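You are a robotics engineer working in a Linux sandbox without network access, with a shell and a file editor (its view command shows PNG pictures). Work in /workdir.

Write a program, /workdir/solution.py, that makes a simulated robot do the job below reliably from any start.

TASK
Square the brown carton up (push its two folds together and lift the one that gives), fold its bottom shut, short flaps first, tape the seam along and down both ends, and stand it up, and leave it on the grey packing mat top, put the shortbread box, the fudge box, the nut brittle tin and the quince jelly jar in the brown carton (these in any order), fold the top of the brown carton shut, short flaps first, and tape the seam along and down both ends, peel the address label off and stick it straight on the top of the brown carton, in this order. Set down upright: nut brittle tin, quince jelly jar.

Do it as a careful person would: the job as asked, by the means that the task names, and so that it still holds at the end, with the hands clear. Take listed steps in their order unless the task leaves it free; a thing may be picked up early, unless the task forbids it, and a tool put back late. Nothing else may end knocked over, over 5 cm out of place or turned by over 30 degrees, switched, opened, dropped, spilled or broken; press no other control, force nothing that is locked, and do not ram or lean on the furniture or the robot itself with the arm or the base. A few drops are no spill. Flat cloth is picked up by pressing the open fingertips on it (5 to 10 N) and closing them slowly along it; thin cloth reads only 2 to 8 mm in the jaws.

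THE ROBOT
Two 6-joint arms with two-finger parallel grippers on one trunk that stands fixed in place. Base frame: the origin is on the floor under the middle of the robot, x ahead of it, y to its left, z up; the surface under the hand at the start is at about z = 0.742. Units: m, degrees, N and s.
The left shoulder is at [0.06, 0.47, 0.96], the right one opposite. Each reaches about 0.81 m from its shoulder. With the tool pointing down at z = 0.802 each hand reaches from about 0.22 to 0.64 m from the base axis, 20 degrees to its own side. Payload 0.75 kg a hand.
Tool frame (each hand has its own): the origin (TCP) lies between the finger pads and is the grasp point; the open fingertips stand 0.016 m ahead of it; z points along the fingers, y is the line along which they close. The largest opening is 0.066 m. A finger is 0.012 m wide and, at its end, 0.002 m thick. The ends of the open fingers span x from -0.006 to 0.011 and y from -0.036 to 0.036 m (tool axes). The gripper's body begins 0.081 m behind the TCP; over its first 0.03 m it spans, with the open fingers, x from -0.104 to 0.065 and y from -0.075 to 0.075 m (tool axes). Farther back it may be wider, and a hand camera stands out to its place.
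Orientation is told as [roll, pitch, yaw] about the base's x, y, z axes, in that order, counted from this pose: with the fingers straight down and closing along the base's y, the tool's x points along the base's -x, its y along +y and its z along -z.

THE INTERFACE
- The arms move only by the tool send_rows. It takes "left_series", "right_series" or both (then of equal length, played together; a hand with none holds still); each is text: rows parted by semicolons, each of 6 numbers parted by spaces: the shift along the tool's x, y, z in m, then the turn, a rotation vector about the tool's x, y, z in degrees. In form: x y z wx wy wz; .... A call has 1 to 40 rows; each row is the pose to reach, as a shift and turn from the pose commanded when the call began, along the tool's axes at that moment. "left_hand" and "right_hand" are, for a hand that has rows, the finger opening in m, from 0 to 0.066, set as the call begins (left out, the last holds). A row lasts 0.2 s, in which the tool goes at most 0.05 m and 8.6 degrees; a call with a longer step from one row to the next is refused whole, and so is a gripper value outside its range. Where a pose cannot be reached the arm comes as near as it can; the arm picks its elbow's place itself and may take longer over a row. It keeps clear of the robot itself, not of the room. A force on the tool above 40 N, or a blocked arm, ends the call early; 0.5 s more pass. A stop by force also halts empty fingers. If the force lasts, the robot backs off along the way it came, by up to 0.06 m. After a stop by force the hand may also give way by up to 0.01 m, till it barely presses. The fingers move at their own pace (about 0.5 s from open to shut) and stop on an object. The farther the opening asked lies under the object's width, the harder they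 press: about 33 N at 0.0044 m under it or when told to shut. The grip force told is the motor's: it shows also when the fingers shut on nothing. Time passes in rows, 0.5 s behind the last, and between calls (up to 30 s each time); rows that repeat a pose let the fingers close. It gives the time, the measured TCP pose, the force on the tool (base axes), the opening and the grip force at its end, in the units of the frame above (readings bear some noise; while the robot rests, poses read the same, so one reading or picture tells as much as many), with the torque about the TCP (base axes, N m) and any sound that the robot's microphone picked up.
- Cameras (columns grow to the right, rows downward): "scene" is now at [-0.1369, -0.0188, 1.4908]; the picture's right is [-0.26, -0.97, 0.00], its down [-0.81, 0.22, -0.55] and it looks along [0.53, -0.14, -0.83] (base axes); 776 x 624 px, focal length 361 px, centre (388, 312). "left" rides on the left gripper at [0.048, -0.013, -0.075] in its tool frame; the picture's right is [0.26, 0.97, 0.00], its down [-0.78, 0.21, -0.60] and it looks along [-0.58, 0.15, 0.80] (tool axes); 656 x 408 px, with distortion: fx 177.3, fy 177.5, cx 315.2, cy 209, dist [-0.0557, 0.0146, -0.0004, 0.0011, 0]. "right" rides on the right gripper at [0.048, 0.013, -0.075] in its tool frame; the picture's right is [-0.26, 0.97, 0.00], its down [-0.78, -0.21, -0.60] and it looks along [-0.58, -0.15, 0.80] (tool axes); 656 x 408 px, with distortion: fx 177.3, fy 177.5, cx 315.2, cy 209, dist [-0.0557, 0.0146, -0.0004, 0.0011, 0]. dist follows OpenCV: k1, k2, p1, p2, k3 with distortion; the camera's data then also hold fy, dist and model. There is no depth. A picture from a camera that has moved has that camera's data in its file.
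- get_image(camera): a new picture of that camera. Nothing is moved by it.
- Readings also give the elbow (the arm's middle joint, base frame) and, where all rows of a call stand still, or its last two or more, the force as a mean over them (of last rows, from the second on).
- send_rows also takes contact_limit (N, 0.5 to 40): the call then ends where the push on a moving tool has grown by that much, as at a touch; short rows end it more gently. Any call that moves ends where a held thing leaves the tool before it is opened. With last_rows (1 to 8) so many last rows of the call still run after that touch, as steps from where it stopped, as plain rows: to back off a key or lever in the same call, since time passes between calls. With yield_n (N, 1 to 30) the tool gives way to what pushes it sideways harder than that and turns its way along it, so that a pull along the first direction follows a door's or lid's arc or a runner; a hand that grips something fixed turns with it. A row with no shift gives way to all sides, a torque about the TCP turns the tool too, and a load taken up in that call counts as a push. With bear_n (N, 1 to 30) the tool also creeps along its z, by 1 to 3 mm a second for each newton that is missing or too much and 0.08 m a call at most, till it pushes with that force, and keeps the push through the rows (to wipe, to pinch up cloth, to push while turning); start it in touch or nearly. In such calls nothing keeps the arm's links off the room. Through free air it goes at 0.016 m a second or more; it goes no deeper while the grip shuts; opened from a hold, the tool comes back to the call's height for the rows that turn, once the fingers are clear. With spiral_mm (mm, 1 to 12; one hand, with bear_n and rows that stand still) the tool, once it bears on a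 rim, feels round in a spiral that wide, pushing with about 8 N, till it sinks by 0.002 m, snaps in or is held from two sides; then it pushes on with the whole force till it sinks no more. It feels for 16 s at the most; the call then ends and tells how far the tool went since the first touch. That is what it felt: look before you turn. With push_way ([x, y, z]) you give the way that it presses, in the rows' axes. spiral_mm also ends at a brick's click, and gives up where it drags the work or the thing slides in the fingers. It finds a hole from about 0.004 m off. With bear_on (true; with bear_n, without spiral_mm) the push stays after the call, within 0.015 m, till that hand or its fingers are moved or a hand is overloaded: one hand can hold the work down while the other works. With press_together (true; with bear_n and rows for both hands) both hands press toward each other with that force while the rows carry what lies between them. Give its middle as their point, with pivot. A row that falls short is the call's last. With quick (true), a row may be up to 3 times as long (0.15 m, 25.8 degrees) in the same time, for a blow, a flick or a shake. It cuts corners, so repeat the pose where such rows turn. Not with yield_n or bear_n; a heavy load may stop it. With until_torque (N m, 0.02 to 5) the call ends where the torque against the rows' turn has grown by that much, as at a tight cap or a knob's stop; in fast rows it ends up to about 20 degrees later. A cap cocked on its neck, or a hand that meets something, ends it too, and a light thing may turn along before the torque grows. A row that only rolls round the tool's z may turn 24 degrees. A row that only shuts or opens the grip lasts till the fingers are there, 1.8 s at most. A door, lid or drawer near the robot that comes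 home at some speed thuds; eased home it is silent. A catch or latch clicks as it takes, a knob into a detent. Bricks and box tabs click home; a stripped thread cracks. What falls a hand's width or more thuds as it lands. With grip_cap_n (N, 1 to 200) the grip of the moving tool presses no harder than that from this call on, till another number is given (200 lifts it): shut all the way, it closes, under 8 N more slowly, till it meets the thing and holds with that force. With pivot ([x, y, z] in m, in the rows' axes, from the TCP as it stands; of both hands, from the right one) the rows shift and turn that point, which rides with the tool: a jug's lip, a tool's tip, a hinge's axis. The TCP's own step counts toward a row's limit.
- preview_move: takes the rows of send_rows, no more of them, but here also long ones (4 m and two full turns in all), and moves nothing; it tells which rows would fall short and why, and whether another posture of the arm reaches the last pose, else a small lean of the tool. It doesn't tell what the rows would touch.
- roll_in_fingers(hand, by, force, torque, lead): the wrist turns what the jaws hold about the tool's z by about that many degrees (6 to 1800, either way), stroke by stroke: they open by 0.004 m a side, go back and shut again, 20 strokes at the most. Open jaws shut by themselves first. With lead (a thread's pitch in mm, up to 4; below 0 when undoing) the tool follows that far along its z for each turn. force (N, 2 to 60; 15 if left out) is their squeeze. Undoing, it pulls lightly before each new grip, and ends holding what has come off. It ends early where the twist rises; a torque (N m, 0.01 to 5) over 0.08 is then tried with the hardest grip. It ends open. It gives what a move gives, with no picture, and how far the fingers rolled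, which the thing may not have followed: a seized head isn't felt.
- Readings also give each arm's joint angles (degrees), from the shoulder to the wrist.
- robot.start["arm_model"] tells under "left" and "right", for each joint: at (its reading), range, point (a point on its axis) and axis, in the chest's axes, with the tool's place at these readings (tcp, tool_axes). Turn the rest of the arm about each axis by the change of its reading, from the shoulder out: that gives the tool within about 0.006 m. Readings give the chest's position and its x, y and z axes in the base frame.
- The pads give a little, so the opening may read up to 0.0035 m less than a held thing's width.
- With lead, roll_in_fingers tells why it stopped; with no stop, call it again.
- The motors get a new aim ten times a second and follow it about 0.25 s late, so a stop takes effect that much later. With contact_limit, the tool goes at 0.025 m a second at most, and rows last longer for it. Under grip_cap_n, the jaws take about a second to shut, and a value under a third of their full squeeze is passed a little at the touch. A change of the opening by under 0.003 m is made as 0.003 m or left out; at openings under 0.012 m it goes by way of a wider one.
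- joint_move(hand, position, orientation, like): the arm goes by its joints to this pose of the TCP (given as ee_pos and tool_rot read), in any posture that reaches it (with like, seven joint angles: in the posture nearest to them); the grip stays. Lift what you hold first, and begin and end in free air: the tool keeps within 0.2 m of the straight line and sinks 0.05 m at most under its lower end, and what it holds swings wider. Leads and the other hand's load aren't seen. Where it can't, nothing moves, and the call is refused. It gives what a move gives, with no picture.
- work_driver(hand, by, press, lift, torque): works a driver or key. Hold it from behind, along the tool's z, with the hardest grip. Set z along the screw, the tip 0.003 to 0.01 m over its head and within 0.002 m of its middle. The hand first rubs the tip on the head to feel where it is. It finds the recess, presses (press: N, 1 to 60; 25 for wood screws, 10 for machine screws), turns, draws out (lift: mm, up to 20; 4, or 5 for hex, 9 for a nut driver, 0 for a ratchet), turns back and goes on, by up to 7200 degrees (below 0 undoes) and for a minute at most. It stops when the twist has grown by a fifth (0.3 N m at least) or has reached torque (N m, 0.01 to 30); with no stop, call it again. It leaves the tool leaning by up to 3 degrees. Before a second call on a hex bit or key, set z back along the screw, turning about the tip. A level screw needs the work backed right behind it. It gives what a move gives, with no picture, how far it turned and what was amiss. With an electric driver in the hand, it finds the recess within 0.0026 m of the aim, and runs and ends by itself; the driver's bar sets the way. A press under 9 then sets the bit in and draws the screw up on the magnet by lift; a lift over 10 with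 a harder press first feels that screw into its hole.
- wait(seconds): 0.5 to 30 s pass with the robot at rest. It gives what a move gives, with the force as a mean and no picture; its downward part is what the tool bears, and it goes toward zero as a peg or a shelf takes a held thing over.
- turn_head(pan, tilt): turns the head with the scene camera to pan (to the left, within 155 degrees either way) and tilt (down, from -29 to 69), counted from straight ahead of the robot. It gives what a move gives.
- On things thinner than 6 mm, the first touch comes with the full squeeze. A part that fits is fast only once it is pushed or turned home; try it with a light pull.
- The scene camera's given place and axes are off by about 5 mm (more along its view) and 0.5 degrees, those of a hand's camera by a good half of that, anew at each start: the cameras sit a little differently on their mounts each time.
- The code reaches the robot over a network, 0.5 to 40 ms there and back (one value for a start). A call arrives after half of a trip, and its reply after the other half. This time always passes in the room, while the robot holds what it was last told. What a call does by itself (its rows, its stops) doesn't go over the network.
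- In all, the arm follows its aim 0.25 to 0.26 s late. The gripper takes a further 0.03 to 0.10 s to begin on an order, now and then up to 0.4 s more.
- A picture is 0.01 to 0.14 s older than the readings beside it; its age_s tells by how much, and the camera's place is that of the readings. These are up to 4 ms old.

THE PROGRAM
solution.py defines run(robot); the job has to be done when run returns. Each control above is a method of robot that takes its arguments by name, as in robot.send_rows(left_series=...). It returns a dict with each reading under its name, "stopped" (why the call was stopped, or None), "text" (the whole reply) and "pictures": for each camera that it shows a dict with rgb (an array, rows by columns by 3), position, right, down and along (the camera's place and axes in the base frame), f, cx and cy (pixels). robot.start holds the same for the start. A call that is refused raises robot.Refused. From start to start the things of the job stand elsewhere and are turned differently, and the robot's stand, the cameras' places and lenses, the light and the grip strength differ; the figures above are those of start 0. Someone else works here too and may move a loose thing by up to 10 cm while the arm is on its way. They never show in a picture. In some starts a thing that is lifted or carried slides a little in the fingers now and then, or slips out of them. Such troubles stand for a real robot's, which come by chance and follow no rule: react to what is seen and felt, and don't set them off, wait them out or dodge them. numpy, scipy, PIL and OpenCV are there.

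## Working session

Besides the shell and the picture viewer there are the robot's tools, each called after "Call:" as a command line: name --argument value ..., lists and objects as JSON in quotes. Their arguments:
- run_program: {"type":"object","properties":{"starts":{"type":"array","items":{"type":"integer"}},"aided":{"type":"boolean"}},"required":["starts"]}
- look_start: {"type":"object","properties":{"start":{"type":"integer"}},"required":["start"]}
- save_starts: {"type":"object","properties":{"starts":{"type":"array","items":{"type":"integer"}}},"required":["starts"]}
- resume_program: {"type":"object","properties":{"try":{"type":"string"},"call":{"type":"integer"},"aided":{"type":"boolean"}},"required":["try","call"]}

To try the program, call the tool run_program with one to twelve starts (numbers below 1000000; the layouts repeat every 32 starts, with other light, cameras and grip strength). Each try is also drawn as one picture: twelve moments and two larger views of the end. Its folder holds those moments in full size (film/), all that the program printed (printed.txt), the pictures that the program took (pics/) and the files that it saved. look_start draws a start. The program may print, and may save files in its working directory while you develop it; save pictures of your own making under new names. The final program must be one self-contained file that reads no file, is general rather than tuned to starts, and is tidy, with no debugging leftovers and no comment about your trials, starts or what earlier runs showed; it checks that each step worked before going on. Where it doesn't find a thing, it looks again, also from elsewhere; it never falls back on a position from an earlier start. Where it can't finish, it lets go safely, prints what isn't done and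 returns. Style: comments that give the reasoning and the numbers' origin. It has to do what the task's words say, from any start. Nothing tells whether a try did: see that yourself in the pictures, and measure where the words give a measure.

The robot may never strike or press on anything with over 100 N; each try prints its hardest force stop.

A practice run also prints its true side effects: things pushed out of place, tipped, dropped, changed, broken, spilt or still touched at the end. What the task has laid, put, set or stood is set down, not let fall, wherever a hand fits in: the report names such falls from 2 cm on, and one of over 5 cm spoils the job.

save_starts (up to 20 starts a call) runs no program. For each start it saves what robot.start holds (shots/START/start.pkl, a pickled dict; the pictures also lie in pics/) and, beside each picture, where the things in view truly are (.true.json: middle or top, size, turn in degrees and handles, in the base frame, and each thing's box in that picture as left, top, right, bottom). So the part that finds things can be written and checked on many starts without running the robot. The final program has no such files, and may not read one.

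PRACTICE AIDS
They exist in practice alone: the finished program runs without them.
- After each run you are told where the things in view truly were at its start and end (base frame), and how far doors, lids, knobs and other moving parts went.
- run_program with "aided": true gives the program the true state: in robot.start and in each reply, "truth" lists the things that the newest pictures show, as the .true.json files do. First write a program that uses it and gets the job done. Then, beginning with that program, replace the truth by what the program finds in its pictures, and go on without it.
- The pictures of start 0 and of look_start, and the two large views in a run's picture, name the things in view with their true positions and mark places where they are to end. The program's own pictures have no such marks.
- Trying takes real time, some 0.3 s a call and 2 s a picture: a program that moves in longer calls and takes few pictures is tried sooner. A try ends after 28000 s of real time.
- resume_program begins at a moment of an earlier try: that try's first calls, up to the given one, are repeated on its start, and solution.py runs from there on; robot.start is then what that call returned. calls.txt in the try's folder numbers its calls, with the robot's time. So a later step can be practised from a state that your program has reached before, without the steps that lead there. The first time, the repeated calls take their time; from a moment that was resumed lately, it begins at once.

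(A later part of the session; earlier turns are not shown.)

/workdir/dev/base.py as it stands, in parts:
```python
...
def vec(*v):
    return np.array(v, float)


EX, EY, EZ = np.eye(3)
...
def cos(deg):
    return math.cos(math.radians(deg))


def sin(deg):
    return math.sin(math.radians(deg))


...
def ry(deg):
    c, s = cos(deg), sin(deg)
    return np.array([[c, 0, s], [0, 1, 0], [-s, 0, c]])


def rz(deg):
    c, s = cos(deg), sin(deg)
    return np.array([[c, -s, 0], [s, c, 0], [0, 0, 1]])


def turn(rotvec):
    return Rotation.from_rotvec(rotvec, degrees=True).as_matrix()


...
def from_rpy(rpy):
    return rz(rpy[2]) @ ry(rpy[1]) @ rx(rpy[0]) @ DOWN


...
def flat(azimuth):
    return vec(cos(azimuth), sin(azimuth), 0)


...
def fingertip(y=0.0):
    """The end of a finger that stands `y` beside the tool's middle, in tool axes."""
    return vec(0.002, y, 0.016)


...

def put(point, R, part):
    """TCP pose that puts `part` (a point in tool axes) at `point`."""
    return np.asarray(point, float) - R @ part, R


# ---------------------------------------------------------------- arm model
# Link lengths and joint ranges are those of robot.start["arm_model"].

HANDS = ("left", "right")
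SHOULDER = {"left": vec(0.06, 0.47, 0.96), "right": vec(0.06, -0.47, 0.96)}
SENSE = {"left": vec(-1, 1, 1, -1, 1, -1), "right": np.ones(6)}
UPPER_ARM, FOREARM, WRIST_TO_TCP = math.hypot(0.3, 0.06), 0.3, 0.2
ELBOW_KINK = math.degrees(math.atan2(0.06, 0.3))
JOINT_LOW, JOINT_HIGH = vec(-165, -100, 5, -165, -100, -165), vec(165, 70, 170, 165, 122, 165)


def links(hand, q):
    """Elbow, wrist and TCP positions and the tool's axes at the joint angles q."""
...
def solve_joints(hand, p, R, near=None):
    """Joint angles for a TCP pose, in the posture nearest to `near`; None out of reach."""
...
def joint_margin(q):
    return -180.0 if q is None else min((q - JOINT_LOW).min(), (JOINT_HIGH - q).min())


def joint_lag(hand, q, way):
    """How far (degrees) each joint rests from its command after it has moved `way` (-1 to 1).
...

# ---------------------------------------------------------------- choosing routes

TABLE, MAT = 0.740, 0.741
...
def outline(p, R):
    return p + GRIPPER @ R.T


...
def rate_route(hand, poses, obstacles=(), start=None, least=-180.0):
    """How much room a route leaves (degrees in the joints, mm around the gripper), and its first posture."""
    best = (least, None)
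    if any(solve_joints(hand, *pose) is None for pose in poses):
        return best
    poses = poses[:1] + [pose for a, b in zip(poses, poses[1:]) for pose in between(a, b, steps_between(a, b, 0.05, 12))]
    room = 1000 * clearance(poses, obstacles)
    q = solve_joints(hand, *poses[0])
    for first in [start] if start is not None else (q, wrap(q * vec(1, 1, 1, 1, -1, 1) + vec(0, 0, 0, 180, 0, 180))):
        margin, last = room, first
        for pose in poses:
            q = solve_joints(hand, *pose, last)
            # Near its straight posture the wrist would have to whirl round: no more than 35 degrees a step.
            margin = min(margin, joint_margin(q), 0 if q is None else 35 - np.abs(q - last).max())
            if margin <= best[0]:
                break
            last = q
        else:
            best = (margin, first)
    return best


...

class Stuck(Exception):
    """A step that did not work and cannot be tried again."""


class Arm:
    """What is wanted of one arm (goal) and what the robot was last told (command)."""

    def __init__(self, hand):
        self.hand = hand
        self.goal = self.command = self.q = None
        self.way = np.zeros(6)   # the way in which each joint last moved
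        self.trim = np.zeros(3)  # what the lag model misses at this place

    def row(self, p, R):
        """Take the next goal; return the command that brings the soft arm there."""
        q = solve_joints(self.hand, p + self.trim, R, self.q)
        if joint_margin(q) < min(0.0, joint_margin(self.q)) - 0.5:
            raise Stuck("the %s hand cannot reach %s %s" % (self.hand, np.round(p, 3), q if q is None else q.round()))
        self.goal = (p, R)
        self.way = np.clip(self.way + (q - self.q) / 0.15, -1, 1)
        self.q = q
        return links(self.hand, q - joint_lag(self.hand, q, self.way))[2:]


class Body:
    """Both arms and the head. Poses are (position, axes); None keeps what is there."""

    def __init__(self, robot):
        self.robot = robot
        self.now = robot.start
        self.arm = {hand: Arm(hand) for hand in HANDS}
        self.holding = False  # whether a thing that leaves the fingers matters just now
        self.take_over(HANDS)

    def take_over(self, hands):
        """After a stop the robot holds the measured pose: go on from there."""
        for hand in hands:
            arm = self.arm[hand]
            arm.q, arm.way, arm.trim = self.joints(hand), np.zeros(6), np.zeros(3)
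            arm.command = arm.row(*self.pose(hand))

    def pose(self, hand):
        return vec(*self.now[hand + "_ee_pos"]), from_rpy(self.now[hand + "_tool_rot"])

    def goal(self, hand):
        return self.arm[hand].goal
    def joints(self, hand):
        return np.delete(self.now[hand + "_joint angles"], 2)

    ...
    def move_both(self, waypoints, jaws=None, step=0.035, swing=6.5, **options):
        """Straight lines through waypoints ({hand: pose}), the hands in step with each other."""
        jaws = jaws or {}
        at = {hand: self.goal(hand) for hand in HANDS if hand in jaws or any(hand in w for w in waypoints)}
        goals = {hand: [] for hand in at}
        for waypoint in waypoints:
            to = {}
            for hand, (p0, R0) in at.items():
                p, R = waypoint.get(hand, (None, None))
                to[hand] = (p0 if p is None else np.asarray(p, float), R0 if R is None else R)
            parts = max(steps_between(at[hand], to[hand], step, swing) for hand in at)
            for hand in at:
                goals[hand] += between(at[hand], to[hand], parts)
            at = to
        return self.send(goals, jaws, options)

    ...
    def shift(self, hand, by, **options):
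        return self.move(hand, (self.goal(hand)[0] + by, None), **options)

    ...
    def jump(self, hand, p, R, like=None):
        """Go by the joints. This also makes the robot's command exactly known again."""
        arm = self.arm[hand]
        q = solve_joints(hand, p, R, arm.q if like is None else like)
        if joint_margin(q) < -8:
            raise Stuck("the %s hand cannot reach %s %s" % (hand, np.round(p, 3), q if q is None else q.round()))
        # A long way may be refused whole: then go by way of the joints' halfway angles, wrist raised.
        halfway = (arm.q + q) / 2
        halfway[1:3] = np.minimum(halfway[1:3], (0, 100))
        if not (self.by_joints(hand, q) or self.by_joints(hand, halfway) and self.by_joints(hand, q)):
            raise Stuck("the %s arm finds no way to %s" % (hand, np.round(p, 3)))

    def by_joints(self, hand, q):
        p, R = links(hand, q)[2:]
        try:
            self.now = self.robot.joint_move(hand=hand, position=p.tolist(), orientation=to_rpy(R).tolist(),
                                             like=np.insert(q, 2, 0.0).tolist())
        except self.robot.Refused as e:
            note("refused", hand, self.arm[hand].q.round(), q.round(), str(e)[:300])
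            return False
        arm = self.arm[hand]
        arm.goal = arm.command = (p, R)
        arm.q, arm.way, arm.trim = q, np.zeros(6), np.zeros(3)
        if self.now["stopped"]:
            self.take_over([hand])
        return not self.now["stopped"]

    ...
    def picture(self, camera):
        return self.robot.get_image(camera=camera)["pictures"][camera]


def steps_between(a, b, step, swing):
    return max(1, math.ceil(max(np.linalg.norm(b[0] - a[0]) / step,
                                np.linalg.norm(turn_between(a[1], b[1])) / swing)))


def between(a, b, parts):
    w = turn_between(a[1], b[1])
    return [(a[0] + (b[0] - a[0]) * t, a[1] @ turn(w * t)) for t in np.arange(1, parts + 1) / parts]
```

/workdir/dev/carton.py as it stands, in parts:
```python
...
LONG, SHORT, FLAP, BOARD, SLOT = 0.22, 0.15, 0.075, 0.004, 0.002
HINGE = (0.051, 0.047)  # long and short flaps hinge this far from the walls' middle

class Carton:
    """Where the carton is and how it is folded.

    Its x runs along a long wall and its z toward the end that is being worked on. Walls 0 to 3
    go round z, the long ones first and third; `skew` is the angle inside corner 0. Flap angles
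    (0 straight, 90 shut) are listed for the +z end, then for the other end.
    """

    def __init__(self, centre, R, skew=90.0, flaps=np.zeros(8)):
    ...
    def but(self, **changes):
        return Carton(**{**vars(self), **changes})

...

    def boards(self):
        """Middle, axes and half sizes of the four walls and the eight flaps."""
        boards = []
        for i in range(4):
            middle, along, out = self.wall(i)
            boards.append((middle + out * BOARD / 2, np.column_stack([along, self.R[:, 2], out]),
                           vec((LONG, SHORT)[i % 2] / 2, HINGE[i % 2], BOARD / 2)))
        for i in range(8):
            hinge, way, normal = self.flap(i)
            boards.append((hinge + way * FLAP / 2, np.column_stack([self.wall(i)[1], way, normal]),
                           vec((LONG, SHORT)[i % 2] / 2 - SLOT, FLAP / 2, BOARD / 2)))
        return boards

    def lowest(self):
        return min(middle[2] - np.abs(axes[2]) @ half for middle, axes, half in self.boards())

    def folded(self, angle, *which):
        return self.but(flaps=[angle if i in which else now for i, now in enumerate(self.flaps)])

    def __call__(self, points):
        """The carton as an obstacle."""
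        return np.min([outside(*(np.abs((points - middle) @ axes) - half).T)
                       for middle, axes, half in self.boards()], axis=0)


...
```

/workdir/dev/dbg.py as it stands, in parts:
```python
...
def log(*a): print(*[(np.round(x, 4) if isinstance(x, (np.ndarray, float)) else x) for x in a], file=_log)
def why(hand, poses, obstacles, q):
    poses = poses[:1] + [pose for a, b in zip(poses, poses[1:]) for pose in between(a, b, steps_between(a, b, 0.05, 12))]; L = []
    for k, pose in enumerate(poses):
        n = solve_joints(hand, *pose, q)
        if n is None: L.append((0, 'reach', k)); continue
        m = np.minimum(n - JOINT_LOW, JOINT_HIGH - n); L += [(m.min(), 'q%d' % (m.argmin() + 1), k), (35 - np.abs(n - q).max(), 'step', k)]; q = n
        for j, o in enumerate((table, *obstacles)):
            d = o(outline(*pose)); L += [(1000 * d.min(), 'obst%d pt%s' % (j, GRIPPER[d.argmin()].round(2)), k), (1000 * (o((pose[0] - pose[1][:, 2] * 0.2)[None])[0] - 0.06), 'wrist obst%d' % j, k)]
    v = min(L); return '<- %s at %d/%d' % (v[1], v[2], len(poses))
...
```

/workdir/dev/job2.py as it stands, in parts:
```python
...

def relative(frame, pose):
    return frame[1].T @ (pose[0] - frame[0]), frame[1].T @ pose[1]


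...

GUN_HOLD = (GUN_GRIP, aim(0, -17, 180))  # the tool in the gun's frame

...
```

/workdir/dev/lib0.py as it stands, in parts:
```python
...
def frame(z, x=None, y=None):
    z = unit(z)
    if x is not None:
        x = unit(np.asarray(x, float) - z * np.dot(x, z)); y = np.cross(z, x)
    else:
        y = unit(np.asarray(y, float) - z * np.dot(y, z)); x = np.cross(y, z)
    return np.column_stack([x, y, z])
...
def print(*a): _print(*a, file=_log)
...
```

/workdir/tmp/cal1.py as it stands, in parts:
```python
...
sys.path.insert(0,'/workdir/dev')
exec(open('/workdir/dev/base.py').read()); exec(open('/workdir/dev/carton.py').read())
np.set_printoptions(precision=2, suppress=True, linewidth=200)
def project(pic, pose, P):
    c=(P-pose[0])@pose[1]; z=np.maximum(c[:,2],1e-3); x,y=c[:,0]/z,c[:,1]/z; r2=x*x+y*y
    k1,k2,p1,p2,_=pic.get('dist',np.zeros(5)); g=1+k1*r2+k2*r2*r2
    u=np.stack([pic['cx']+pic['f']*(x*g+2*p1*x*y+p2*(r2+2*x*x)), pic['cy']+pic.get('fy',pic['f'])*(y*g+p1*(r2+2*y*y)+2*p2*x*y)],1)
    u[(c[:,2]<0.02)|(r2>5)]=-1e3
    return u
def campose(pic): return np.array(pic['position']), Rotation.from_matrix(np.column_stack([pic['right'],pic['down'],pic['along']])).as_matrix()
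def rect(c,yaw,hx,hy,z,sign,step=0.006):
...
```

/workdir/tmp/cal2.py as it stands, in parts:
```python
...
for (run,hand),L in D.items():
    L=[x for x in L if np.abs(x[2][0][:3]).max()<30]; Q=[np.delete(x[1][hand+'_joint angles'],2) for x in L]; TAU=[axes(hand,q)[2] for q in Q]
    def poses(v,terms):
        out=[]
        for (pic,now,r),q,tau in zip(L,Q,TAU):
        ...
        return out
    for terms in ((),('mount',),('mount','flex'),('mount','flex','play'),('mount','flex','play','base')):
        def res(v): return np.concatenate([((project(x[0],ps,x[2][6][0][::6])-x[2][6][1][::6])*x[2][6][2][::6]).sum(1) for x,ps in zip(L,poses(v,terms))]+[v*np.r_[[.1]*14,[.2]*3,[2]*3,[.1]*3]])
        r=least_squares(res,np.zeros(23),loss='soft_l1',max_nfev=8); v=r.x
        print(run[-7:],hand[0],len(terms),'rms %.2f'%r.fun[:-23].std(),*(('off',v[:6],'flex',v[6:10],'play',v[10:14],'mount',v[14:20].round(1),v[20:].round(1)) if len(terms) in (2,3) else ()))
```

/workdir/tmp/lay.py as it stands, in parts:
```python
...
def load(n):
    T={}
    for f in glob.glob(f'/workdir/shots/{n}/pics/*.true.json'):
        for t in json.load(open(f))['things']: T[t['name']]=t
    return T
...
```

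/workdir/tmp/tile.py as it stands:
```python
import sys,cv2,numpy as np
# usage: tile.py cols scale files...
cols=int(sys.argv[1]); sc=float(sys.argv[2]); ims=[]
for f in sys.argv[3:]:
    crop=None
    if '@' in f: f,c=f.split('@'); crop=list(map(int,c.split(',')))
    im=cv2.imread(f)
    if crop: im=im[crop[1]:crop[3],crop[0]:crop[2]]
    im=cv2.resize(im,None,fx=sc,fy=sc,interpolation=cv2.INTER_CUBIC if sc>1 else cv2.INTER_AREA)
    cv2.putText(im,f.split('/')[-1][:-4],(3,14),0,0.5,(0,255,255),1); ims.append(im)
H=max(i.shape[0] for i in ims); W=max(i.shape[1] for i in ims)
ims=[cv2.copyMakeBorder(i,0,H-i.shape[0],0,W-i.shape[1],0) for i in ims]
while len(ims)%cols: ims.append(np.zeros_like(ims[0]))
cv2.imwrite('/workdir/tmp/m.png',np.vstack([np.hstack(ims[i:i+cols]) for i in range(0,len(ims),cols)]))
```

```bash
cd /workdir && python3 - <<'EOF'
s=open('tmp/cal2.py').read()
s=s.replace("L=[x for x in L if np.abs(x[2][0][:3]).max()<30];","L=[x for x in L if np.abs(x[2][0][:3]).max()<30]\n    if not L: continue\n    pass;")
s=s.replace("for terms in ((),('mount',),('mount','flex'),('mount','flex','play'),('mount','flex','play','base')):","for terms in (('mount',),('mount','base'),('mount','base','flex'),('mount','base','flex','play')):")
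s=s.replace("loss='soft_l1',max_nfev=8","method='lm',max_nfev=100").replace("if len(terms) in (2,3)","if len(terms) in (1,2,4)")
open('tmp/cal2.py','w').write(s)
EOF
python3 tmp/cal2.py | sed -E 's/flex \[[-0. ]*\] play \[[-0. ]*\]//; s/ +/ /g'; python3 tmp/tile.py 3 0.5 runs/043_start10/right0[0-2].png runs/043_start36/right0[0-2].png
```

```text
start10 l 1 rms 0.26 off [ 0.4 -0.03 0.16 -0.48 1.02 -1.92] mount [-2.6 -0.8 4.8 0.3 -0.2 -0.1] [0. 0. 0.]
start10 l 2 rms 0.17 off [ 0.15 0.05 0.11 -0.54 1.03 -2.03] mount [-2.8 -0.4 4.4 0.4 -0.2 -0.1] [3.3 1.6 0.2]
start10 l 3 rms 0.17
start10 l 4 rms 0.17 off [ 0.15 -0.03 0.05 -0.54 1.02 -2.03] flex [0.01 0.02 0.13 0.01] play [-0.03 0.05 -0.02 -0. ] mount [-2.8 -0.5 4.5 0.4 -0.2 -0.1] [ 3.4 1.5 -0.1]
start36 l 1 rms 0.37 off [-1.15 0.42 -0.18 2.78 -1. -2.14] mount [-1.8 2.9 4.1 0.2 -0.2 -0. ] [0. 0. 0.]
start36 l 2 rms 0.18 off [-0.79 0.41 -0.09 2.84 -1.01 -1.92] mount [-1.4 2.9 3.9 0.2 -0.1 -0.1] [-3.5 -3.4 0.5]
start36 l 3 rms 0.18
start36 l 4 rms 0.18 off [-0.79 0.18 -0.08 2.84 -1.01 -1.92] flex [ 0. 0.03 0.01 -0.05] play [ 0.18 -0.08 -0.01 -0. ] mount [-1.4 2.9 3.8 0.2 -0.1 -0.1] [-3.5 -3.5 0.1]
start36 r 1 rms 0.30 off [ 0.88 0.7 -0.76 -2.34 0.52 0.03] mount [ 2.2 0.4 -4.9 -0. 0.1 0.2] [0. 0. 0.]
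start36 r 2 rms 0.20 off [ 0.77 0.41 -0.75 -2.33 0.54 0.04] mount [ 2.3 0.6 -3.8 0.1 0.1 0.1] [-1.9 -0.2 -1.4]
start36 r 3 rms 0.18
start36 r 4 rms 0.18 off [ 0.76 0.4 -0.45 -2.32 0.53 0.04] flex [-0.03 -0. 0.29 0.17] play [ 0.4 -0.45 -0.02 0. ] mount [ 2.2 0.4 -2.7 0.1 0.1 0.1] [-2.5 -0.5 0.9]
_start4 l 1 rms 0.25 off [-1.05 0.38 -0.08 2.81 -1.01 -1.91] mount [-1.8 0.2 -1.9 0.2 -0. -0. ] [0. 0. 0.]
_start4 l 2 rms 0.19 off [-0.86 0.41 -0.09 2.84 -1.01 -1.8 ] mount [-1.5 0.2 -1.9 0.2 -0. -0. ] [-2.1 -1.6 0.4]
_start4 l 3 rms 0.19
_start4 l 4 rms 0.19 off [-0.86 0.22 -0.09 2.85 -1.02 -1.81] flex [-0. 0.03 0.04 0.02] play [ 0.22 -0.09 -0. -0.01] mount [-1.5 0.1 -1.8 0.2 -0. -0. ] [-2.1 -1.6 0.6]
_start4 r 1 rms 0.39 off [ 1.07 0.54 -0.68 -2.29 0.48 -0.07] mount [-0.8 1.7 -5.1 -0.2 0. 0.1] [0. 0. 0.]
_start4 r 2 rms 0.23 off [ 0.71 0.47 -0.77 -2.3 0.53 -0.25] mount [-0.9 2.3 -4.8 -0.1 -0. 0. ] [-2.8 2.4 -1.1]
_start4 r 3 rms 0.18
_start4 r 4 rms 0.18 off [ 0.71 0.44 -0.41 -2.3 0.51 -0.23] flex [-0.03 -0.03 0.15 0.17] play [ 0.44 -0.41 0.05 0.02] mount [-1. 2.1 -3.3 -0. -0. 0. ] [-3.1 2.2 1.8]
```

View /workdir/tmp/m.png

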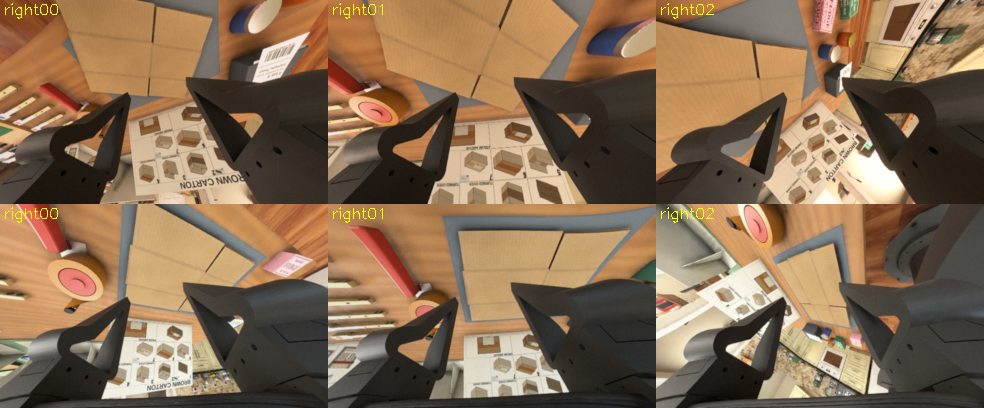

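```bash
cd /workdir
python3 - <<'EOF'
s=open('dev/base.py').read()
s=s.replace('''def put(point, R, part):
    """TCP pose that puts `part` (a point in tool axes) at `point`."""
    return np.asarray(point, float) - R @ part, R
''','''def put(point, R, part):
    """TCP pose that puts `part` (a point in tool axes) at `point`."""
    return np.asarray(point, float) - R @ part, R


def relative(frame, pose):
    return frame[1].T @ (pose[0] - frame[0]), frame[1].T @ pose[1]


def placed(frame, pose):
    return frame[0] + frame[1] @ pose[0], frame[1] @ pose[1]


def nudged(pose, by):
    """A pose shifted (m) and turned (degrees) along its own axes by six numbers."""
    return placed(pose, (by[:3], turn(by[3:])))
''')
s=s.replace('''# ---------------------------------------------------------------- choosing routes
''','''STIFFNESS = vec(86, 530, 454, 21, 74, 21)  # N m a radian, from how far the joints give under a push


def joint_give(hand, q, force, point):
    """How far (degrees) the joints' command must lead for `point` to push with `force`."""
    elbow, wrist, _, R = links(hand, q)
    a = q * SENSE[hand]
    forearm = rz(a[0]) @ ry(a[1] + a[2])
    axes = np.array([EZ, forearm[:, 1], forearm[:, 1], forearm[:, 2], (forearm @ rz(a[3]))[:, 1], R[:, 2]])
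    levers = point - np.array([SHOULDER[hand], SHOULDER[hand], elbow, wrist, wrist, wrist])
    return np.degrees((np.cross(levers, force) * axes).sum(axis=1) / STIFFNESS) * SENSE[hand]


# ---------------------------------------------------------------- choosing routes
''')
old=s[s.index('class Arm:'):s.index('class Body:')]
s=s.replace(old,'''class Arm:
    """What is wanted of one arm (goal) and what the robot was last told (command)."""

    def __init__(self, hand):
        self.hand = hand
        self.goal = self.command = self.q = None
        self.way = np.zeros(6)    # the way in which each joint last moved
        self.trim = np.zeros(3)   # what the lag model misses at this place
        self.error = np.zeros(9)  # true minus read: six joint angles and the shoulder's place

    def truly(self, pose, q):
        """The true pose of something on the hand, from its read pose and the read joints."""
        p, R = placed(links(self.hand, q + self.error[:6])[2:], relative(links(self.hand, q)[2:], pose))
        return p + self.error[6:], R

    def joints_for(self, p, R, near):
        q = solve_joints(self.hand, p - self.error[6:], R, near)
        return None if q is None else q - self.error[:6]

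    def row(self, p, R, push=None):
        """Take the next goal; return the command that brings the soft arm there.

        With `push` (a force and a point, in tool axes) it also leans on what it touches there.
        """
        q = self.joints_for(p + self.trim, R, self.q)
        if joint_margin(q) < min(0.0, joint_margin(self.q)) - 0.5:
            raise Stuck("the %s hand cannot reach %s %s" % (self.hand, np.round(p, 3), q if q is None else q.round()))
        self.goal = (p, R)
        self.way = np.clip(self.way + (q - self.q) / 0.15, -1, 1)
        self.q = q
        lead = 0 if push is None else joint_give(self.hand, q, R @ push[0], p + R @ push[1])
        return links(self.hand, q + lead - joint_lag(self.hand, q, self.way))[2:]


''')
s=s.replace('''    def pose(self, hand):
        return vec(*self.now[hand + "_ee_pos"]), from_rpy(self.now[hand + "_tool_rot"])
''','''    def pose(self, hand):
        read = vec(*self.now[hand + "_ee_pos"]), from_rpy(self.now[hand + "_tool_rot"])
        return self.arm[hand].truly(read, self.joints(hand))
''')
s=s.replace("q = solve_joints(hand, p, R, arm.q if like is None else like)\n        if joint_margin(q) < -8","q = arm.joints_for(p, R, arm.q if like is None else like)\n        if joint_margin(q) < -8")
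s=s.replace("arm.goal = arm.command = (p, R)\n","arm.goal, arm.command = arm.truly((p, R), q), (p, R)\n")
# poses may carry a push
s=s.replace('''                p, R = waypoint.get(hand, (None, None))
                to[hand] = (p0 if p is None else np.asarray(p, float), R0 if R is None else R)
            parts = max(steps_between(at[hand], to[hand], step, swing) for hand in at)
            for hand in at:
                goals[hand] += between(at[hand], to[hand], parts)
            at = to
''','''                p, R = waypoint.get(hand, (None, None))[:2]
                to[hand] = (p0 if p is None else np.asarray(p, float), R0 if R is None else R)
            pushes = {hand: (waypoint[hand][2:] or (NO_PUSH,))[0] if hand in waypoint else self.arm[hand].push for hand in at}
            parts = max(max(steps_between(at[hand], to[hand], step, swing),
                            math.ceil(np.linalg.norm(pushes[hand][0] - self.arm[hand].push[0]) / 2)) for hand in at)
            for hand in at:
                ramp = np.linspace(self.arm[hand].push, pushes[hand], parts + 1)[1:]
                goals[hand] += [(*pose, push) for pose, push in zip(between(at[hand], to[hand], parts), ramp)]
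                self.arm[hand].push = pushes[hand]
            at = to
''')
s=s.replace("def row(self, p, R, push=None):","def row(self, p, R, push=NO_PUSH):").replace("lead = 0 if push is None else joint_give","lead = joint_give")
s=s.replace("        self.goal = (p, R)\n        self.way","        self.goal, self.push = (p, R), push\n        self.way")
s=s.replace("self.goal = self.command = self.q = None\n","self.goal = self.command = self.q = None\n        self.push = NO_PUSH\n")
s=s.replace("arm.q, arm.way, arm.trim = q, np.zeros(6), np.zeros(3)\n        if self.now","arm.q, arm.way, arm.trim, arm.push = q, np.zeros(6), np.zeros(3), NO_PUSH\n        if self.now")
s=s.replace('class Stuck(Exception):','''NO_PUSH = np.zeros((2, 3))


def pushing(pose, force, part=fingertip()):
    """A pose at which `part` of the tool pushes with `force` (N, base axes)."""
    return pose[0], pose[1], np.array([pose[1].T @ force, part])


class Stuck(Exception):''')
s=s.replace("    if any(solve_joints(hand, *pose) is None for pose in poses):","    poses = [pose[:2] for pose in poses]\n    if any(solve_joints(hand, *pose) is None for pose in poses):")
open('dev/base.py','w').write(s)
s=open('dev/job2.py').read()
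a=s.index('def relative'); b=s.index('GUN_HOLD =')
open('dev/job2.py','w').write(s[:a]+s[b:])
s=open('dev/dbg.py').read()
s=s.replace("def why(hand, poses, obstacles, q):\n","def why(hand, poses, obstacles, q):\n    poses = [p[:2] for p in poses]\n")
open('dev/dbg.py','w').write(s)
EOF
cat > tmp/col1.py <<'EOF'
exec(open('/workdir/tmp/cal1.py').read().split("if __name__")[0])
import json
rows={}
for n in range(32):
    S=pickle.load(open(f'/workdir/shots/{n}/start.pkl','rb')); pic=S['pictures']['scene']; f=[x for x in glob.glob(f'/workdir/shots/{n}/pics/*scene*.true.json')][0]
    T={t['name']:t for t in json.load(open(f))['things']}; im=np.log(pic['rgb']+4.0); m=vec(*T['grey packing mat top']['top'])
    def col(P,pct=None):
        u=project(pic,campose(pic),np.array(P)).round().astype(int); c=im[u[:,1].clip(0,623),u[:,0].clip(0,775)]; return np.median(c,0)
    g=np.array([(a,b,0) for a in np.linspace(-1,1,9) for b in np.linspace(-1,1,9)])
    u=project(pic,campose(pic),m+np.array([(a,b,0) for a in np.linspace(-.14,.14,30) for b in np.linspace(-.2,.2,40)])).round().astype(int); c=im[u[:,1],u[:,0]]; w=c[:,0]-c[:,2]; c=c[(w<np.percentile(w,2)+0.12)]; c=c[c[:,1]>np.percentile(c[:,1],50)]; mat=np.median(c,0)
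    o={'mat':mat,'table':col(m+(0.2,0,0)+g*(0.02,0.2,0))-mat}
    i=T['brown carton inside']; o['carton']=col(vec(*i['top'][:2],0.752)+rz(i['yaw'])@vec(.075,.045,0)+g*0.08)-mat
    for k,dz,r in (('shortbread box',.02,.015),('fudge box',.018,.018),('nut brittle tin',.031,.01),('quince jelly jar',.029,.01),('address label',0,.03)):
        if k in T: o[k]=col(vec(*T[k]['centre'])+(0,0,dz)+g*r)-mat
    for k,v in o.items(): rows.setdefault(k,[]).append((v[0]-v[1],v[2]-v[1],v[1]))
for k,v in rows.items(): print('%-18s'%k,len(v),'R-G,B-G,G: median',np.median(v,0),'p10',np.percentile(v,10,0),'p90',np.percentile(v,90,0))
EOF
python3 tmp/col1.py; cd shots; python3 ../tmp/tile.py 4 0.9 $(for n in 1 2 5 7 9 13 20 29; do echo $n/pics/000_scene.png@100,130,560,400; done)
```

```text
mat                32 R-G,B-G,G: median [-0.04  0.02  4.84] p10 [-0.07 -0.03  4.71] p90 [0.02 0.06 4.98]
table              32 R-G,B-G,G: median [ 0.36 -0.42  0.05] p10 [ 0.2  -0.45 -0.04] p90 [ 0.39 -0.36  0.14]
carton             32 R-G,B-G,G: median [ 0.26 -0.39  0.2 ] p10 [ 0.23 -0.41  0.15] p90 [ 0.27 -0.37  0.34]
shortbread box     32 R-G,B-G,G: median [-0.09 -0.11  0.42] p10 [-0.16 -0.19  0.32] p90 [-0.03 -0.07  0.57]
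fudge box          32 R-G,B-G,G: median [ 0.13 -0.    0.54] p10 [ 0.04 -0.03  0.46] p90 [0.31 0.02 0.69]
nut brittle tin    32 R-G,B-G,G: median [ 0.05 -0.05  0.6 ] p10 [-0.01 -0.09  0.48] p90 [0.09 0.   0.74]
quince jelly jar   32 R-G,B-G,G: median [ 0.09 -0.55  0.55] p10 [ 0.01 -0.82  0.37] p90 [ 0.25 -0.18  0.68]
address label      32 R-G,B-G,G: median [ 0.05 -0.04  0.58] p10 [-0.   -0.07 -0.43] p90 [0.08 0.   0.78]
```

View /workdir/tmp/m.png

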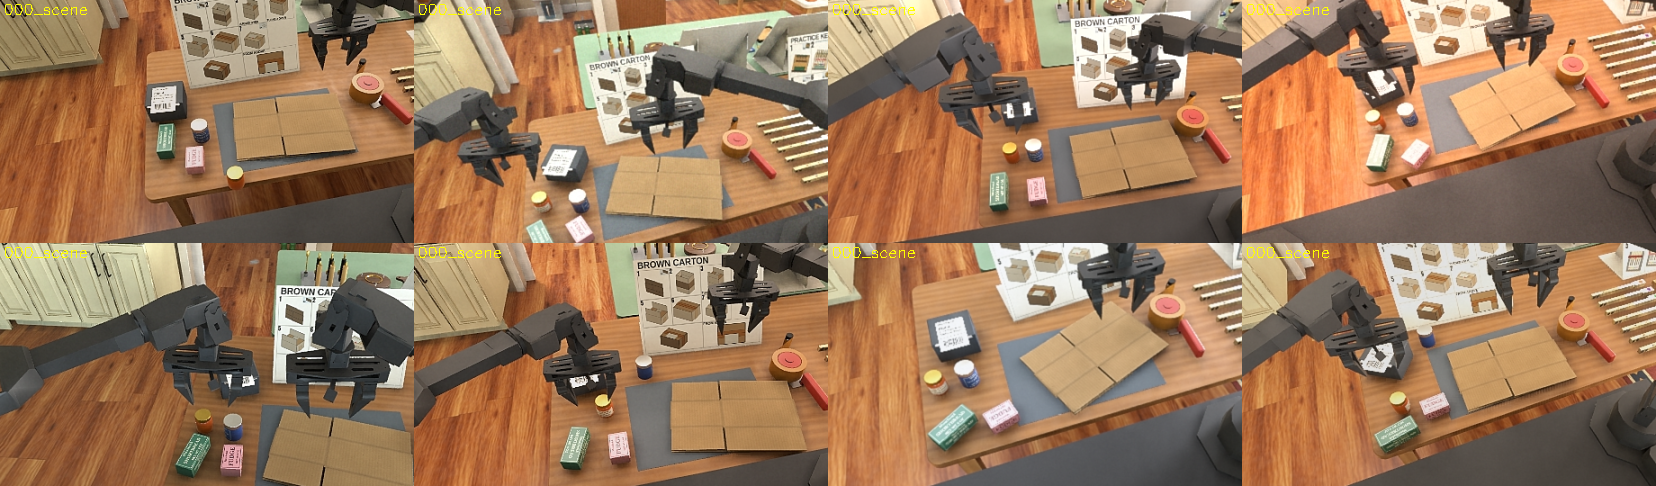

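```bash
cd /workdir && python3 - <<'EOF'
s=open('dev/carton.py').read()
a=s.index('    def boards(self):'); b=s.index('    def folded(')
s=s[:a]+'''    def boards(self):
        """Middles, axes and half sizes of the four walls and the eight flaps."""
        along = np.array([EX, flat(self.skew), -EX, -flat(self.skew)] * 3)
        out = along[:, [1, 0, 2]] * (1, -1, 0)
        end = np.repeat([EZ, EZ, -EZ], 4, axis=0)
        angle = np.radians(np.r_[np.zeros(4), self.flaps])[:, None]
        way, normal = end * np.cos(angle) - out * np.sin(angle), out * np.cos(angle) + end * np.sin(angle)
        length, hinge = np.tile((LONG, SHORT), 6), np.tile(HINGE, 6)
        middles = (out * BOARD - np.roll(along * length[:, None], -1, axis=0)) / 2
        middles[4:] += (end * hinge[:, None] + way * FLAP / 2)[4:]
        halves = np.column_stack([length / 2, hinge, np.full(12, BOARD / 2)])
        halves[4:, 0] -= SLOT
        halves[4:, 1] = FLAP / 2
        return self.centre + middles @ self.R.T, self.R @ np.stack([along, way, normal], axis=2), halves

    def lowest(self):
        return vertices(*self.boards())[..., 2].min()

    def grounded(self):
        return self.but(centre=self.centre + (MAT - self.lowest()) * EZ)

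'''+s[b:]
s=s.replace("for middle, axes, half in self.boards()], axis=0)","for middle, axes, half in zip(*self.boards())], axis=0)")
s=s.replace('''class Carton:''','''CUBE = np.array(list(product((-1, 1), repeat=3)))


def vertices(middles, axes, halves):
    """The eight corners of each of some blocks."""
    return middles[:, None] + (CUBE * halves[:, None]) @ axes.transpose(0, 2, 1)


class Carton:''',1)
open('dev/carton.py','w').write(s)
EOF
cat > dev/see.py <<'EOF'


# ---------------------------------------------------------------- pictures

def blur(image, sigma):
    return cv2.GaussianBlur(image, (0, 0), sigma)


def sample(image, pixels):
    """Values between the pixels; 0 beyond the picture."""
    where = np.float32(pixels).reshape(-1, 1, 2)
    parts = [cv2.remap(image, where[i:i + 30000], None, cv2.INTER_LINEAR) for i in range(0, len(where), 30000)]
    return np.concatenate(parts).reshape(pixels.shape[:-1] + image.shape[2:])


def climb(score, start, steps, finest):
    """Pattern search for the highest score; the steps halve down to `finest` of their first size."""
    best, at, size = score(start), vec(*start), 1.0
    while size >= finest:
        before = best
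        for step in np.diag(steps)[np.nonzero(steps)] * size:
            for way in (step, -step):
                tried = best
                while (value := score(at + way)) > best:
                    best, at = value, at + way
                if best > tried:
                    break
        if best == before:
            size /= 2
    return best, at


class View:
    """A picture freed of its lens's distortion, with its camera's pose."""

    def __init__(self, picture):
        self.focal, self.middle = vec(picture["f"], picture.get("fy", picture["f"])), vec(picture["cx"], picture["cy"]) - 0.5
        axes = np.column_stack([picture["right"], picture["down"], picture["along"]])
        self.pose = self.told = vec(*picture["position"]), Rotation.from_matrix(axes).as_matrix()
        rgb = picture["rgb"]
        if picture.get("dist") is not None:
            rgb = cv2.undistort(rgb, np.vstack([np.column_stack([np.diag(self.focal), self.middle]), EZ]), vec(*picture["dist"]))
        self.rgb = np.float32(rgb)
        self.free = np.ones(rgb.shape[:2], np.float32)  # 0 where the robot is in the way

    def project(self, points, pose=None):
        p, R = pose or self.pose
        local = (points - p) @ R
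        return self.middle + self.focal * local[..., :2] / np.maximum(local[..., 2:], 0.005)

    def onto(self, pixels, height):
        """Where the rays of these pixels meet a level plane."""
        rays = np.insert((pixels - self.middle) / self.focal, 2, 1.0, axis=-1) @ self.pose[1].T
        return self.pose[0] + rays * (height - self.pose[0][2]) / np.minimum(rays[..., 2:], -0.01)

    def normals(self, points, along, pose=None):
        """Pixels of points on lines, and the lines' right-hand normals in the picture."""
        pixels = self.project(points, pose)
        run = self.project(points + 0.001 * along, pose) - pixels
        return pixels, run[..., ::-1] * (-1, 1) / (np.linalg.norm(run, axis=-1, keepdims=True) + 1e-9)

    def hide(self, solids, margin):
        """Mark what lies behind these convex solids."""
        covered = np.zeros(self.free.shape, np.uint8)
        for points in solids:
            cv2.fillConvexPoly(covered, cv2.convexHull(np.int32(self.project(points).clip(-9999, 9999))), 1)
        self.free[cv2.dilate(covered, np.ones((2 * margin + 1,) * 2, np.uint8)) > 0] = 0


class Stencil:
    """Evidence for a thing (-1 to 1 for each pixel) in a window around `point`, at twice the picture's size."""

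    def __init__(self, view, evidence, point, radius):
        self.view = view
        half = int(radius * view.focal[0] / np.linalg.norm(point - view.pose[0]) * 2)
        self.origin = view.project(point) - half / 2
        grid = np.float32(self.origin + np.dstack(np.meshgrid(np.arange(2 * half), np.arange(2 * half))) / 2)
        self.evidence = cv2.remap(np.float32(evidence * view.free), grid, None, cv2.INTER_LINEAR)

    def mask(self, solids):
        mask = np.zeros(self.evidence.shape, np.uint8)
        for points in solids:
            hull = cv2.convexHull(np.float32((self.view.project(points) - self.origin) * 2))
            cv2.fillConvexPoly(mask, np.int32(hull * 16), 1, cv2.LINE_8, 4)
        return mask

    def cover(self, solids):
        """The evidence inside the outline of these convex solids, in pixels."""
        mask = self.mask(solids)
        return cv2.mean(self.evidence, mask)[0] * cv2.countNonZero(mask) / 4

    def match(self, solids):
        """How well outline and evidence agree: their overlap as a share of their union."""
        inside = self.mask(solids) > 0
        seen, refuted = self.evidence > 0.2, self.evidence < -0.2
        return (inside & seen).sum() / max(1, seen.sum() + (inside & refuted).sum())


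def finger_solids(pose, opening):
    """Both fingers as wedges, cut off ahead of the hand's camera, and grown by 2 mm."""
    wedge = np.array([(x, y, z) for z, xs, ys in ((0.018, (-0.008, 0.013), (-0.002, 0.006)), (-0.06, (-0.026, 0.048), (-0.002, 0.034)))
                      for x in xs for y in ys]) + (0, opening / 2, 0)
    return [pose[0] + (wedge * (1, side, 1)) @ pose[1].T for side in (1, -1)]


def arm_solids(hand, pose, q, opening):
    """Fingers, rail, camera with bracket, wrist and forearm, each roughly convex."""
    elbow, wrist = links(hand, q)[:2]
    root, parts = pose[0] - 0.11 * pose[1][:, 2], outline(*pose)
    rail = np.vstack([parts[:28], pose[0] + CUBE * (0.03, 0.065, 0.01) @ pose[1].T - 0.068 * pose[1][:, 2]])
    return (finger_solids(pose, opening) + [rail, np.vstack([parts[28:], parts[28:] - 0.03 * pose[1][:, 2]])]
            + [np.vstack([a + 0.035 * CUBE, b + 0.03 * CUBE]) for a, b in ((wrist, root), (wrist, elbow))])


# ---------------------------------------------------------------- the mat as a yardstick
# The joints read up to 3 degrees off, which puts a fingertip 2 cm from where it is read. But these
# errors stay the same for a whole job, so pictures of the mat's edges from a few postures give them away.

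MAT_HALF = vec(0.15, 0.21)


def mat_edges(x, y, yaw):
    """Points along the mat's edges, anticlockwise, and the edges' directions."""
    corners = np.array([(-1, -1), (1, -1), (1, 1), (-1, 1), (-1, -1)]) * MAT_HALF
    points = np.vstack([np.linspace(a, b, 32)[1:-1] for a, b in zip(corners, corners[1:])])
    along = np.repeat([EX, EY, -EX, -EY], 30, axis=0)
    return vec(x, y, MAT) + np.insert(points, 2, 0.0, axis=1) @ rz(yaw).T, along @ rz(yaw).T


def warmth(view, sigma):
    """Log of red over blue: wood and card are 0.75 warmer than the mat in any light."""
    smooth = np.log(blur(view.rgb, sigma) + 8)
    return smooth[..., 0] - smooth[..., 2]


def edge_score(view, warm, pixels, normals):
    rise = sample(warm, pixels + 3 * normals) - sample(warm, pixels - 3 * normals)
    return (rise.clip(-0.1, 0.5) * sample(view.free, pixels + 3 * normals) * sample(view.free, pixels - 3 * normals)).sum(axis=-1)


def trace_mat(view, edges, pose, reach):
    """Which edge points are seen, and the pixel and normal of each, within `reach` of where they are expected."""
    pixels, normals = view.normals(*edges, pose)
    offsets = np.arange(-reach - 2, reach + 2.1, 0.5)
    line = pixels[:, None] + offsets[:, None] * normals[:, None]
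    level, warm, free = (sample(image, line) for image in (blur(view.rgb[..., 0] - view.rgb[..., 2], 0.7), warmth(view, 0.7), view.free))
    rise = (level[:, 6:-2] - level[:, 2:-6]) * (warm[:, 8:] - warm[:, :-8] > 0.25) * (free[:, 8:] * free[:, :-8] > 0.99)
    peak = (rise * np.exp(-(offsets[4:-4] / reach) ** 2 / 2)).argmax(axis=1).clip(1, rise.shape[1] - 2)
    before, top, after = (rise[np.arange(len(peak)), peak + i] for i in (-1, 0, 1))
    seen = (before > 0) & (after > 0) & (top >= before) & (top > after)
    offset = offsets[4 + peak] + 0.25 * (after - before) / np.maximum(2 * top - before - after, 1e-6)
    return np.nonzero(seen)[0], (pixels + offset[:, None] * normals)[seen], normals[seen]


def misfit(view, points, pose, trace):
    return ((view.project(points[trace[0]], pose) - trace[1]) * trace[2]).sum(axis=1)


def register(view, edges):
    """Trace the mat's edges in a view whose pose may be off by 8 degrees; None if they are not clear."""
    warm = warmth(view, 2.5)
    turns = [vec(0, 0, 0, *w) for w in product(range(-8, 9, 2), range(-8, 9, 2), range(-6, 7, 3))]
    by = max(turns, key=lambda by: edge_score(view, warm, *view.normals(*edges, nudged(view.pose, by))) - 0.2 * np.linalg.norm(by))
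    for reach in (9, 6, 4, 3):
        trace = trace_mat(view, edges, nudged(view.pose, by), reach)
        if len(trace[0]) < 25:
            return None
        fit = least_squares(lambda by: np.r_[misfit(view, edges[0], nudged(view.pose, by), trace), by[:3] / 0.02, by[3:] / 6],
                            by, loss="cauchy", f_scale=reach / 6, x_scale=[0.003] * 3 + [1] * 3)
        by = fit.x
    good = np.abs(fit.fun[:-6]) < 0.7
    plausible = np.linalg.norm(by[:3]) < 0.04 and np.linalg.norm(by[3:]) < 10
    return [part[good] for part in trace] if plausible and good.sum() >= 25 else None


def find_mat(view):
    """The mat's middle and turn, from a search over all of the table that both arms reach."""
    warm = warmth(view, 2.0)
    shifts = np.array([(x, y, 0) for x in np.arange(0.3, 0.66, 0.008) for y in np.arange(-0.45, 0.2, 0.008)])
    found = []
    for yaw in (-8, -4, 0, 4, 8):
        points, along = mat_edges(0, 0, yaw)
        scores = edge_score(view, warm, *view.normals(points + shifts[:, None], along))
        found.append((scores.max(), *shifts[scores.argmax(), :2], yaw))
    return climb(lambda at: edge_score(view, warm, *view.normals(*mat_edges(*at))), max(found)[1:], (0.004, 0.004, 2), 0.1)[1]


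def adjust(mat, scene, shots):
    """Fit the mat's place, the scene camera's error and each arm's errors to all traces at once.

    `scene` is (view, trace) and `shots` lists (hand, joints, view, trace). Each arm has its nine
    errors and six for its camera's mount. The spreads are those given for this robot.
    """
    arm_spread = [1.5] * 6 + [0.003] * 3 + [0.003] * 3 + [0.3] * 3
    spread = vec(0.05, 0.05, 5, 0.005, 0.005, 0.008, 0.5, 0.5, 0.5, *arm_spread, *arm_spread)
    arms = {hand: Arm(hand) for hand in HANDS}

    def misfits(x):
        points, errors = mat_edges(*mat + x[:3])[0], dict(zip(HANDS, x[9:].reshape(2, 15)))
        for hand in HANDS:
            arms[hand].error = errors[hand][:9]
        return [misfit(scene[0], points, nudged(scene[0].told, x[3:9]), scene[1])] + [
            misfit(view, points, nudged(arms[hand].truly(view.told, q), errors[hand][9:]), trace) for hand, q, view, trace in shots]

    while True:
        # Neighbouring edge points err alike, so they count as good to 0.6 pixels though they scatter by 0.15.
        x = spread * least_squares(lambda u: np.r_[np.concatenate(misfits(u * spread)) / 0.6, u], np.zeros(len(spread)), method="lm").x
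        errors = [np.sqrt(np.mean(part ** 2)) for part in misfits(x)[1:]]
        note("adjust", np.round(errors, 2))
        if not shots or max(errors) < 0.6:
            return mat + x[:3], x[3:9], dict(zip(HANDS, x[9:].reshape(2, 15))), shots
        shots = [shot for shot, error in zip(shots, errors) if error < max(errors)]
EOF
cat > tmp/S.py <<'EOF'
import sys, pickle, glob, json, time
for f in ('base','carton','see'): exec(open('/workdir/dev/%s.py'%f).read())
np.set_printoptions(precision=2, suppress=True, linewidth=200)
def note(*a): pass
def load(f): return pickle.load(open(f,'rb'))
def shot(n):
    S=load(f'/workdir/shots/{n}/start.pkl'); f=glob.glob(f'/workdir/shots/{n}/pics/*scene*.true.json')[0]
    return S,{t['name']:t for t in json.load(open(f))['things']}
def read_pose(now,h): return vec(*now[h+'_ee_pos']),from_rpy(now[h+'_tool_rot'])
def joints(now,h): return np.delete(now[h+'_joint angles'],2)
def scene_view(pic,now):
    v=View(pic)
    for h in HANDS: v.hide(arm_solids(h,read_pose(now,h),joints(now,h),now[h+'_opening']),2)
    return v
EOF
cat > tmp/s1.py <<'EOF'
exec(open('/workdir/tmp/S.py').read())
E=[]; t=time.time()
for n in range(32):
    S,T=shot(n); v=scene_view(S['pictures']['scene'],S); m=find_mat(v); tr=register(v,mat_edges(*m)); E.append((*(1000*(m[:2]-T['grey packing mat top']['top'][:2])),m[2],len(tr[0]) if tr else 0))
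    if n==9: cv2.imwrite('/workdir/tmp/a.png',(v.rgb*(0.5+0.5*v.free[...,None]))[...,::-1])
E=np.array(E); print(np.abs(E).max(0),E.min(0),(time.time()-t)/32)
for run in sorted(glob.glob('/workdir/runs/043_*')):
    pic,T,now=load(run+'/scene.pkl'); v=scene_view(pic,now); m=find_mat(v); sc=(v,register(v,mat_edges(*m))); shots=[]
    for h in HANDS:
        for f in sorted(glob.glob(run+'/%s??.pkl'%h)):
            pic,_,now=load(f); w=View(pic); w.hide(finger_solids(read_pose(now,h),0.066),3); w.free[-30:]=0; tr=register(w,mat_edges(*m))
            if tr: shots.append((h,joints(now,h),w,tr))
    cv2.imwrite('/workdir/tmp/b.png',(w.rgb*(0.5+0.5*w.free[...,None]))[...,::-1])
    for sub in (shots,shots[::3],shots[1::3],shots[2::3]):
        t=time.time(); mat,cam,err,kept=adjust(m,sc,sub); print(run[-7:],len(sub),len(kept),'%.1fs'%(time.time()-t),(mat[:2]-T['grey packing mat top']['top'][:2])*1000,mat[2].round(2),*[np.r_[e[:6],e[6:9]*1000].round(1) for e in err.values()])
        if sub is shots: pickle.dump((mat,cam,err),open(run+'/cal.pkl','wb'))
EOF
python3 tmp/s1.py | sed -E 's/ +/ /g'; python3 tmp/tile.py 2 0.8 tmp/a.png@0,100,776,510 tmp/b.png
```

```text
[ 20. 231. 1.5 99. ] [-20. -12.5 -1.5 31. ] 0.43481457233428955
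start10 34 34 0.6s [-2.8 -0.43] 0.02 [-0.2 0.1 0.1 0.5 1. 1.9 0.4 1. 0.3] [-0.5 -0.1 0.3 1.3 0.5 -1.1 -0.8 -0.9 0.9]
start10 12 12 0.2s [-2.45 -0.16] 0.03 [-0.2 -0.1 0.3 0.5 1. 1.9 0.4 0.4 -0.2] [-0.6 -0.1 0.3 1.3 0.5 -1.2 -0.8 -0.3 1.2]
start10 11 11 0.2s [-2.15 -0.24] -0.05 [-0.3 0.2 0. 0.5 1.1 1.9 0.2 0.2 0.6] [-0.6 -0.4 0.4 1.3 0.4 -1.2 -0.7 -0.2 0.6]
start10 11 11 0.2s [-2.33 -0.67] -0.07 [-0.2 0.3 -0.1 0.5 1. 1.9 0.1 1. 0.8] [-0.6 -0.1 0.2 1.4 0.5 -1.1 -0.6 -1. 0.7]
start36 43 42 1.7s [0.8 0.36] -0.06 [ 0.9 0.5 -0.1 -2.8 -1. 1.9 -1.4 -2.7 1.2] [ 0.7 0.2 -0.7 -2.3 0.5 -0. -1.4 0.9 -2.9]
start36 15 15 0.3s [ 0.92 -0.42] -0.17 [ 0.9 0.6 -0.2 -2.9 -1. 1.8 -1.7 -3. 2.1] [ 0.6 0.1 -0.5 -2.3 0.5 0.1 -1.2 1.1 -3.6]
start36 14 14 0.3s [-0.03 1.05] -0.06 [ 0.9 0.3 0.1 -2.9 -1. 1.9 -1.3 -2.9 -0.8] [ 0.8 0.3 -0.6 -2.3 0.5 0.1 -1.3 0.9 -0.9]
start36 14 13 0.5s [1.13 1.11] 0.02 [ 0.8 0.3 0. -2.8 -1. 1.8 -1.2 -3. -0.2] [ 0.7 0.3 -0.7 -2.3 0.5 0. -1.6 1.1 -2. ]
_start4 43 42 1.7s [1.71 0.1 ] 0.1 [ 0.8 0.5 -0.1 -2.9 -1. 1.8 -0.7 -2.1 0.9] [ 0.8 0.3 -0.7 -2.3 0.5 -0.3 -0.6 2.1 -2.2]
_start4 15 15 0.3s [ 2.13 -0.03] 0.07 [ 0.8 0.6 -0.1 -2.9 -1.1 1.7 -0.8 -2.4 2.7] [ 0.7 0.3 -0.7 -2.3 0.6 -0.3 -0.5 2.4 -2.5]
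_start4 14 14 0.3s [ 1.07 -0. ] 0.07 [ 0.8 0.4 -0. -2.9 -1. 1.8 -0.7 -2.5 -0.3] [ 0.8 0.1 -0.4 -2.2 0.4 -0.2 -0.4 2.5 -0.8]
_start4 14 13 0.6s [ 1.47 -1.17] -0.08 [ 0.9 0.6 -0.2 -2.8 -1.1 1.7 -1.1 -1.5 1.6] [ 0.8 0.2 -0.5 -2.3 0.4 -0.1 -0.2 1.4 -2.3][ WARN:0@4.675] global loadsave.cpp:1063 imwrite_ Unsupported depth image for selected encoder is fallbacked to CV_8U.
```

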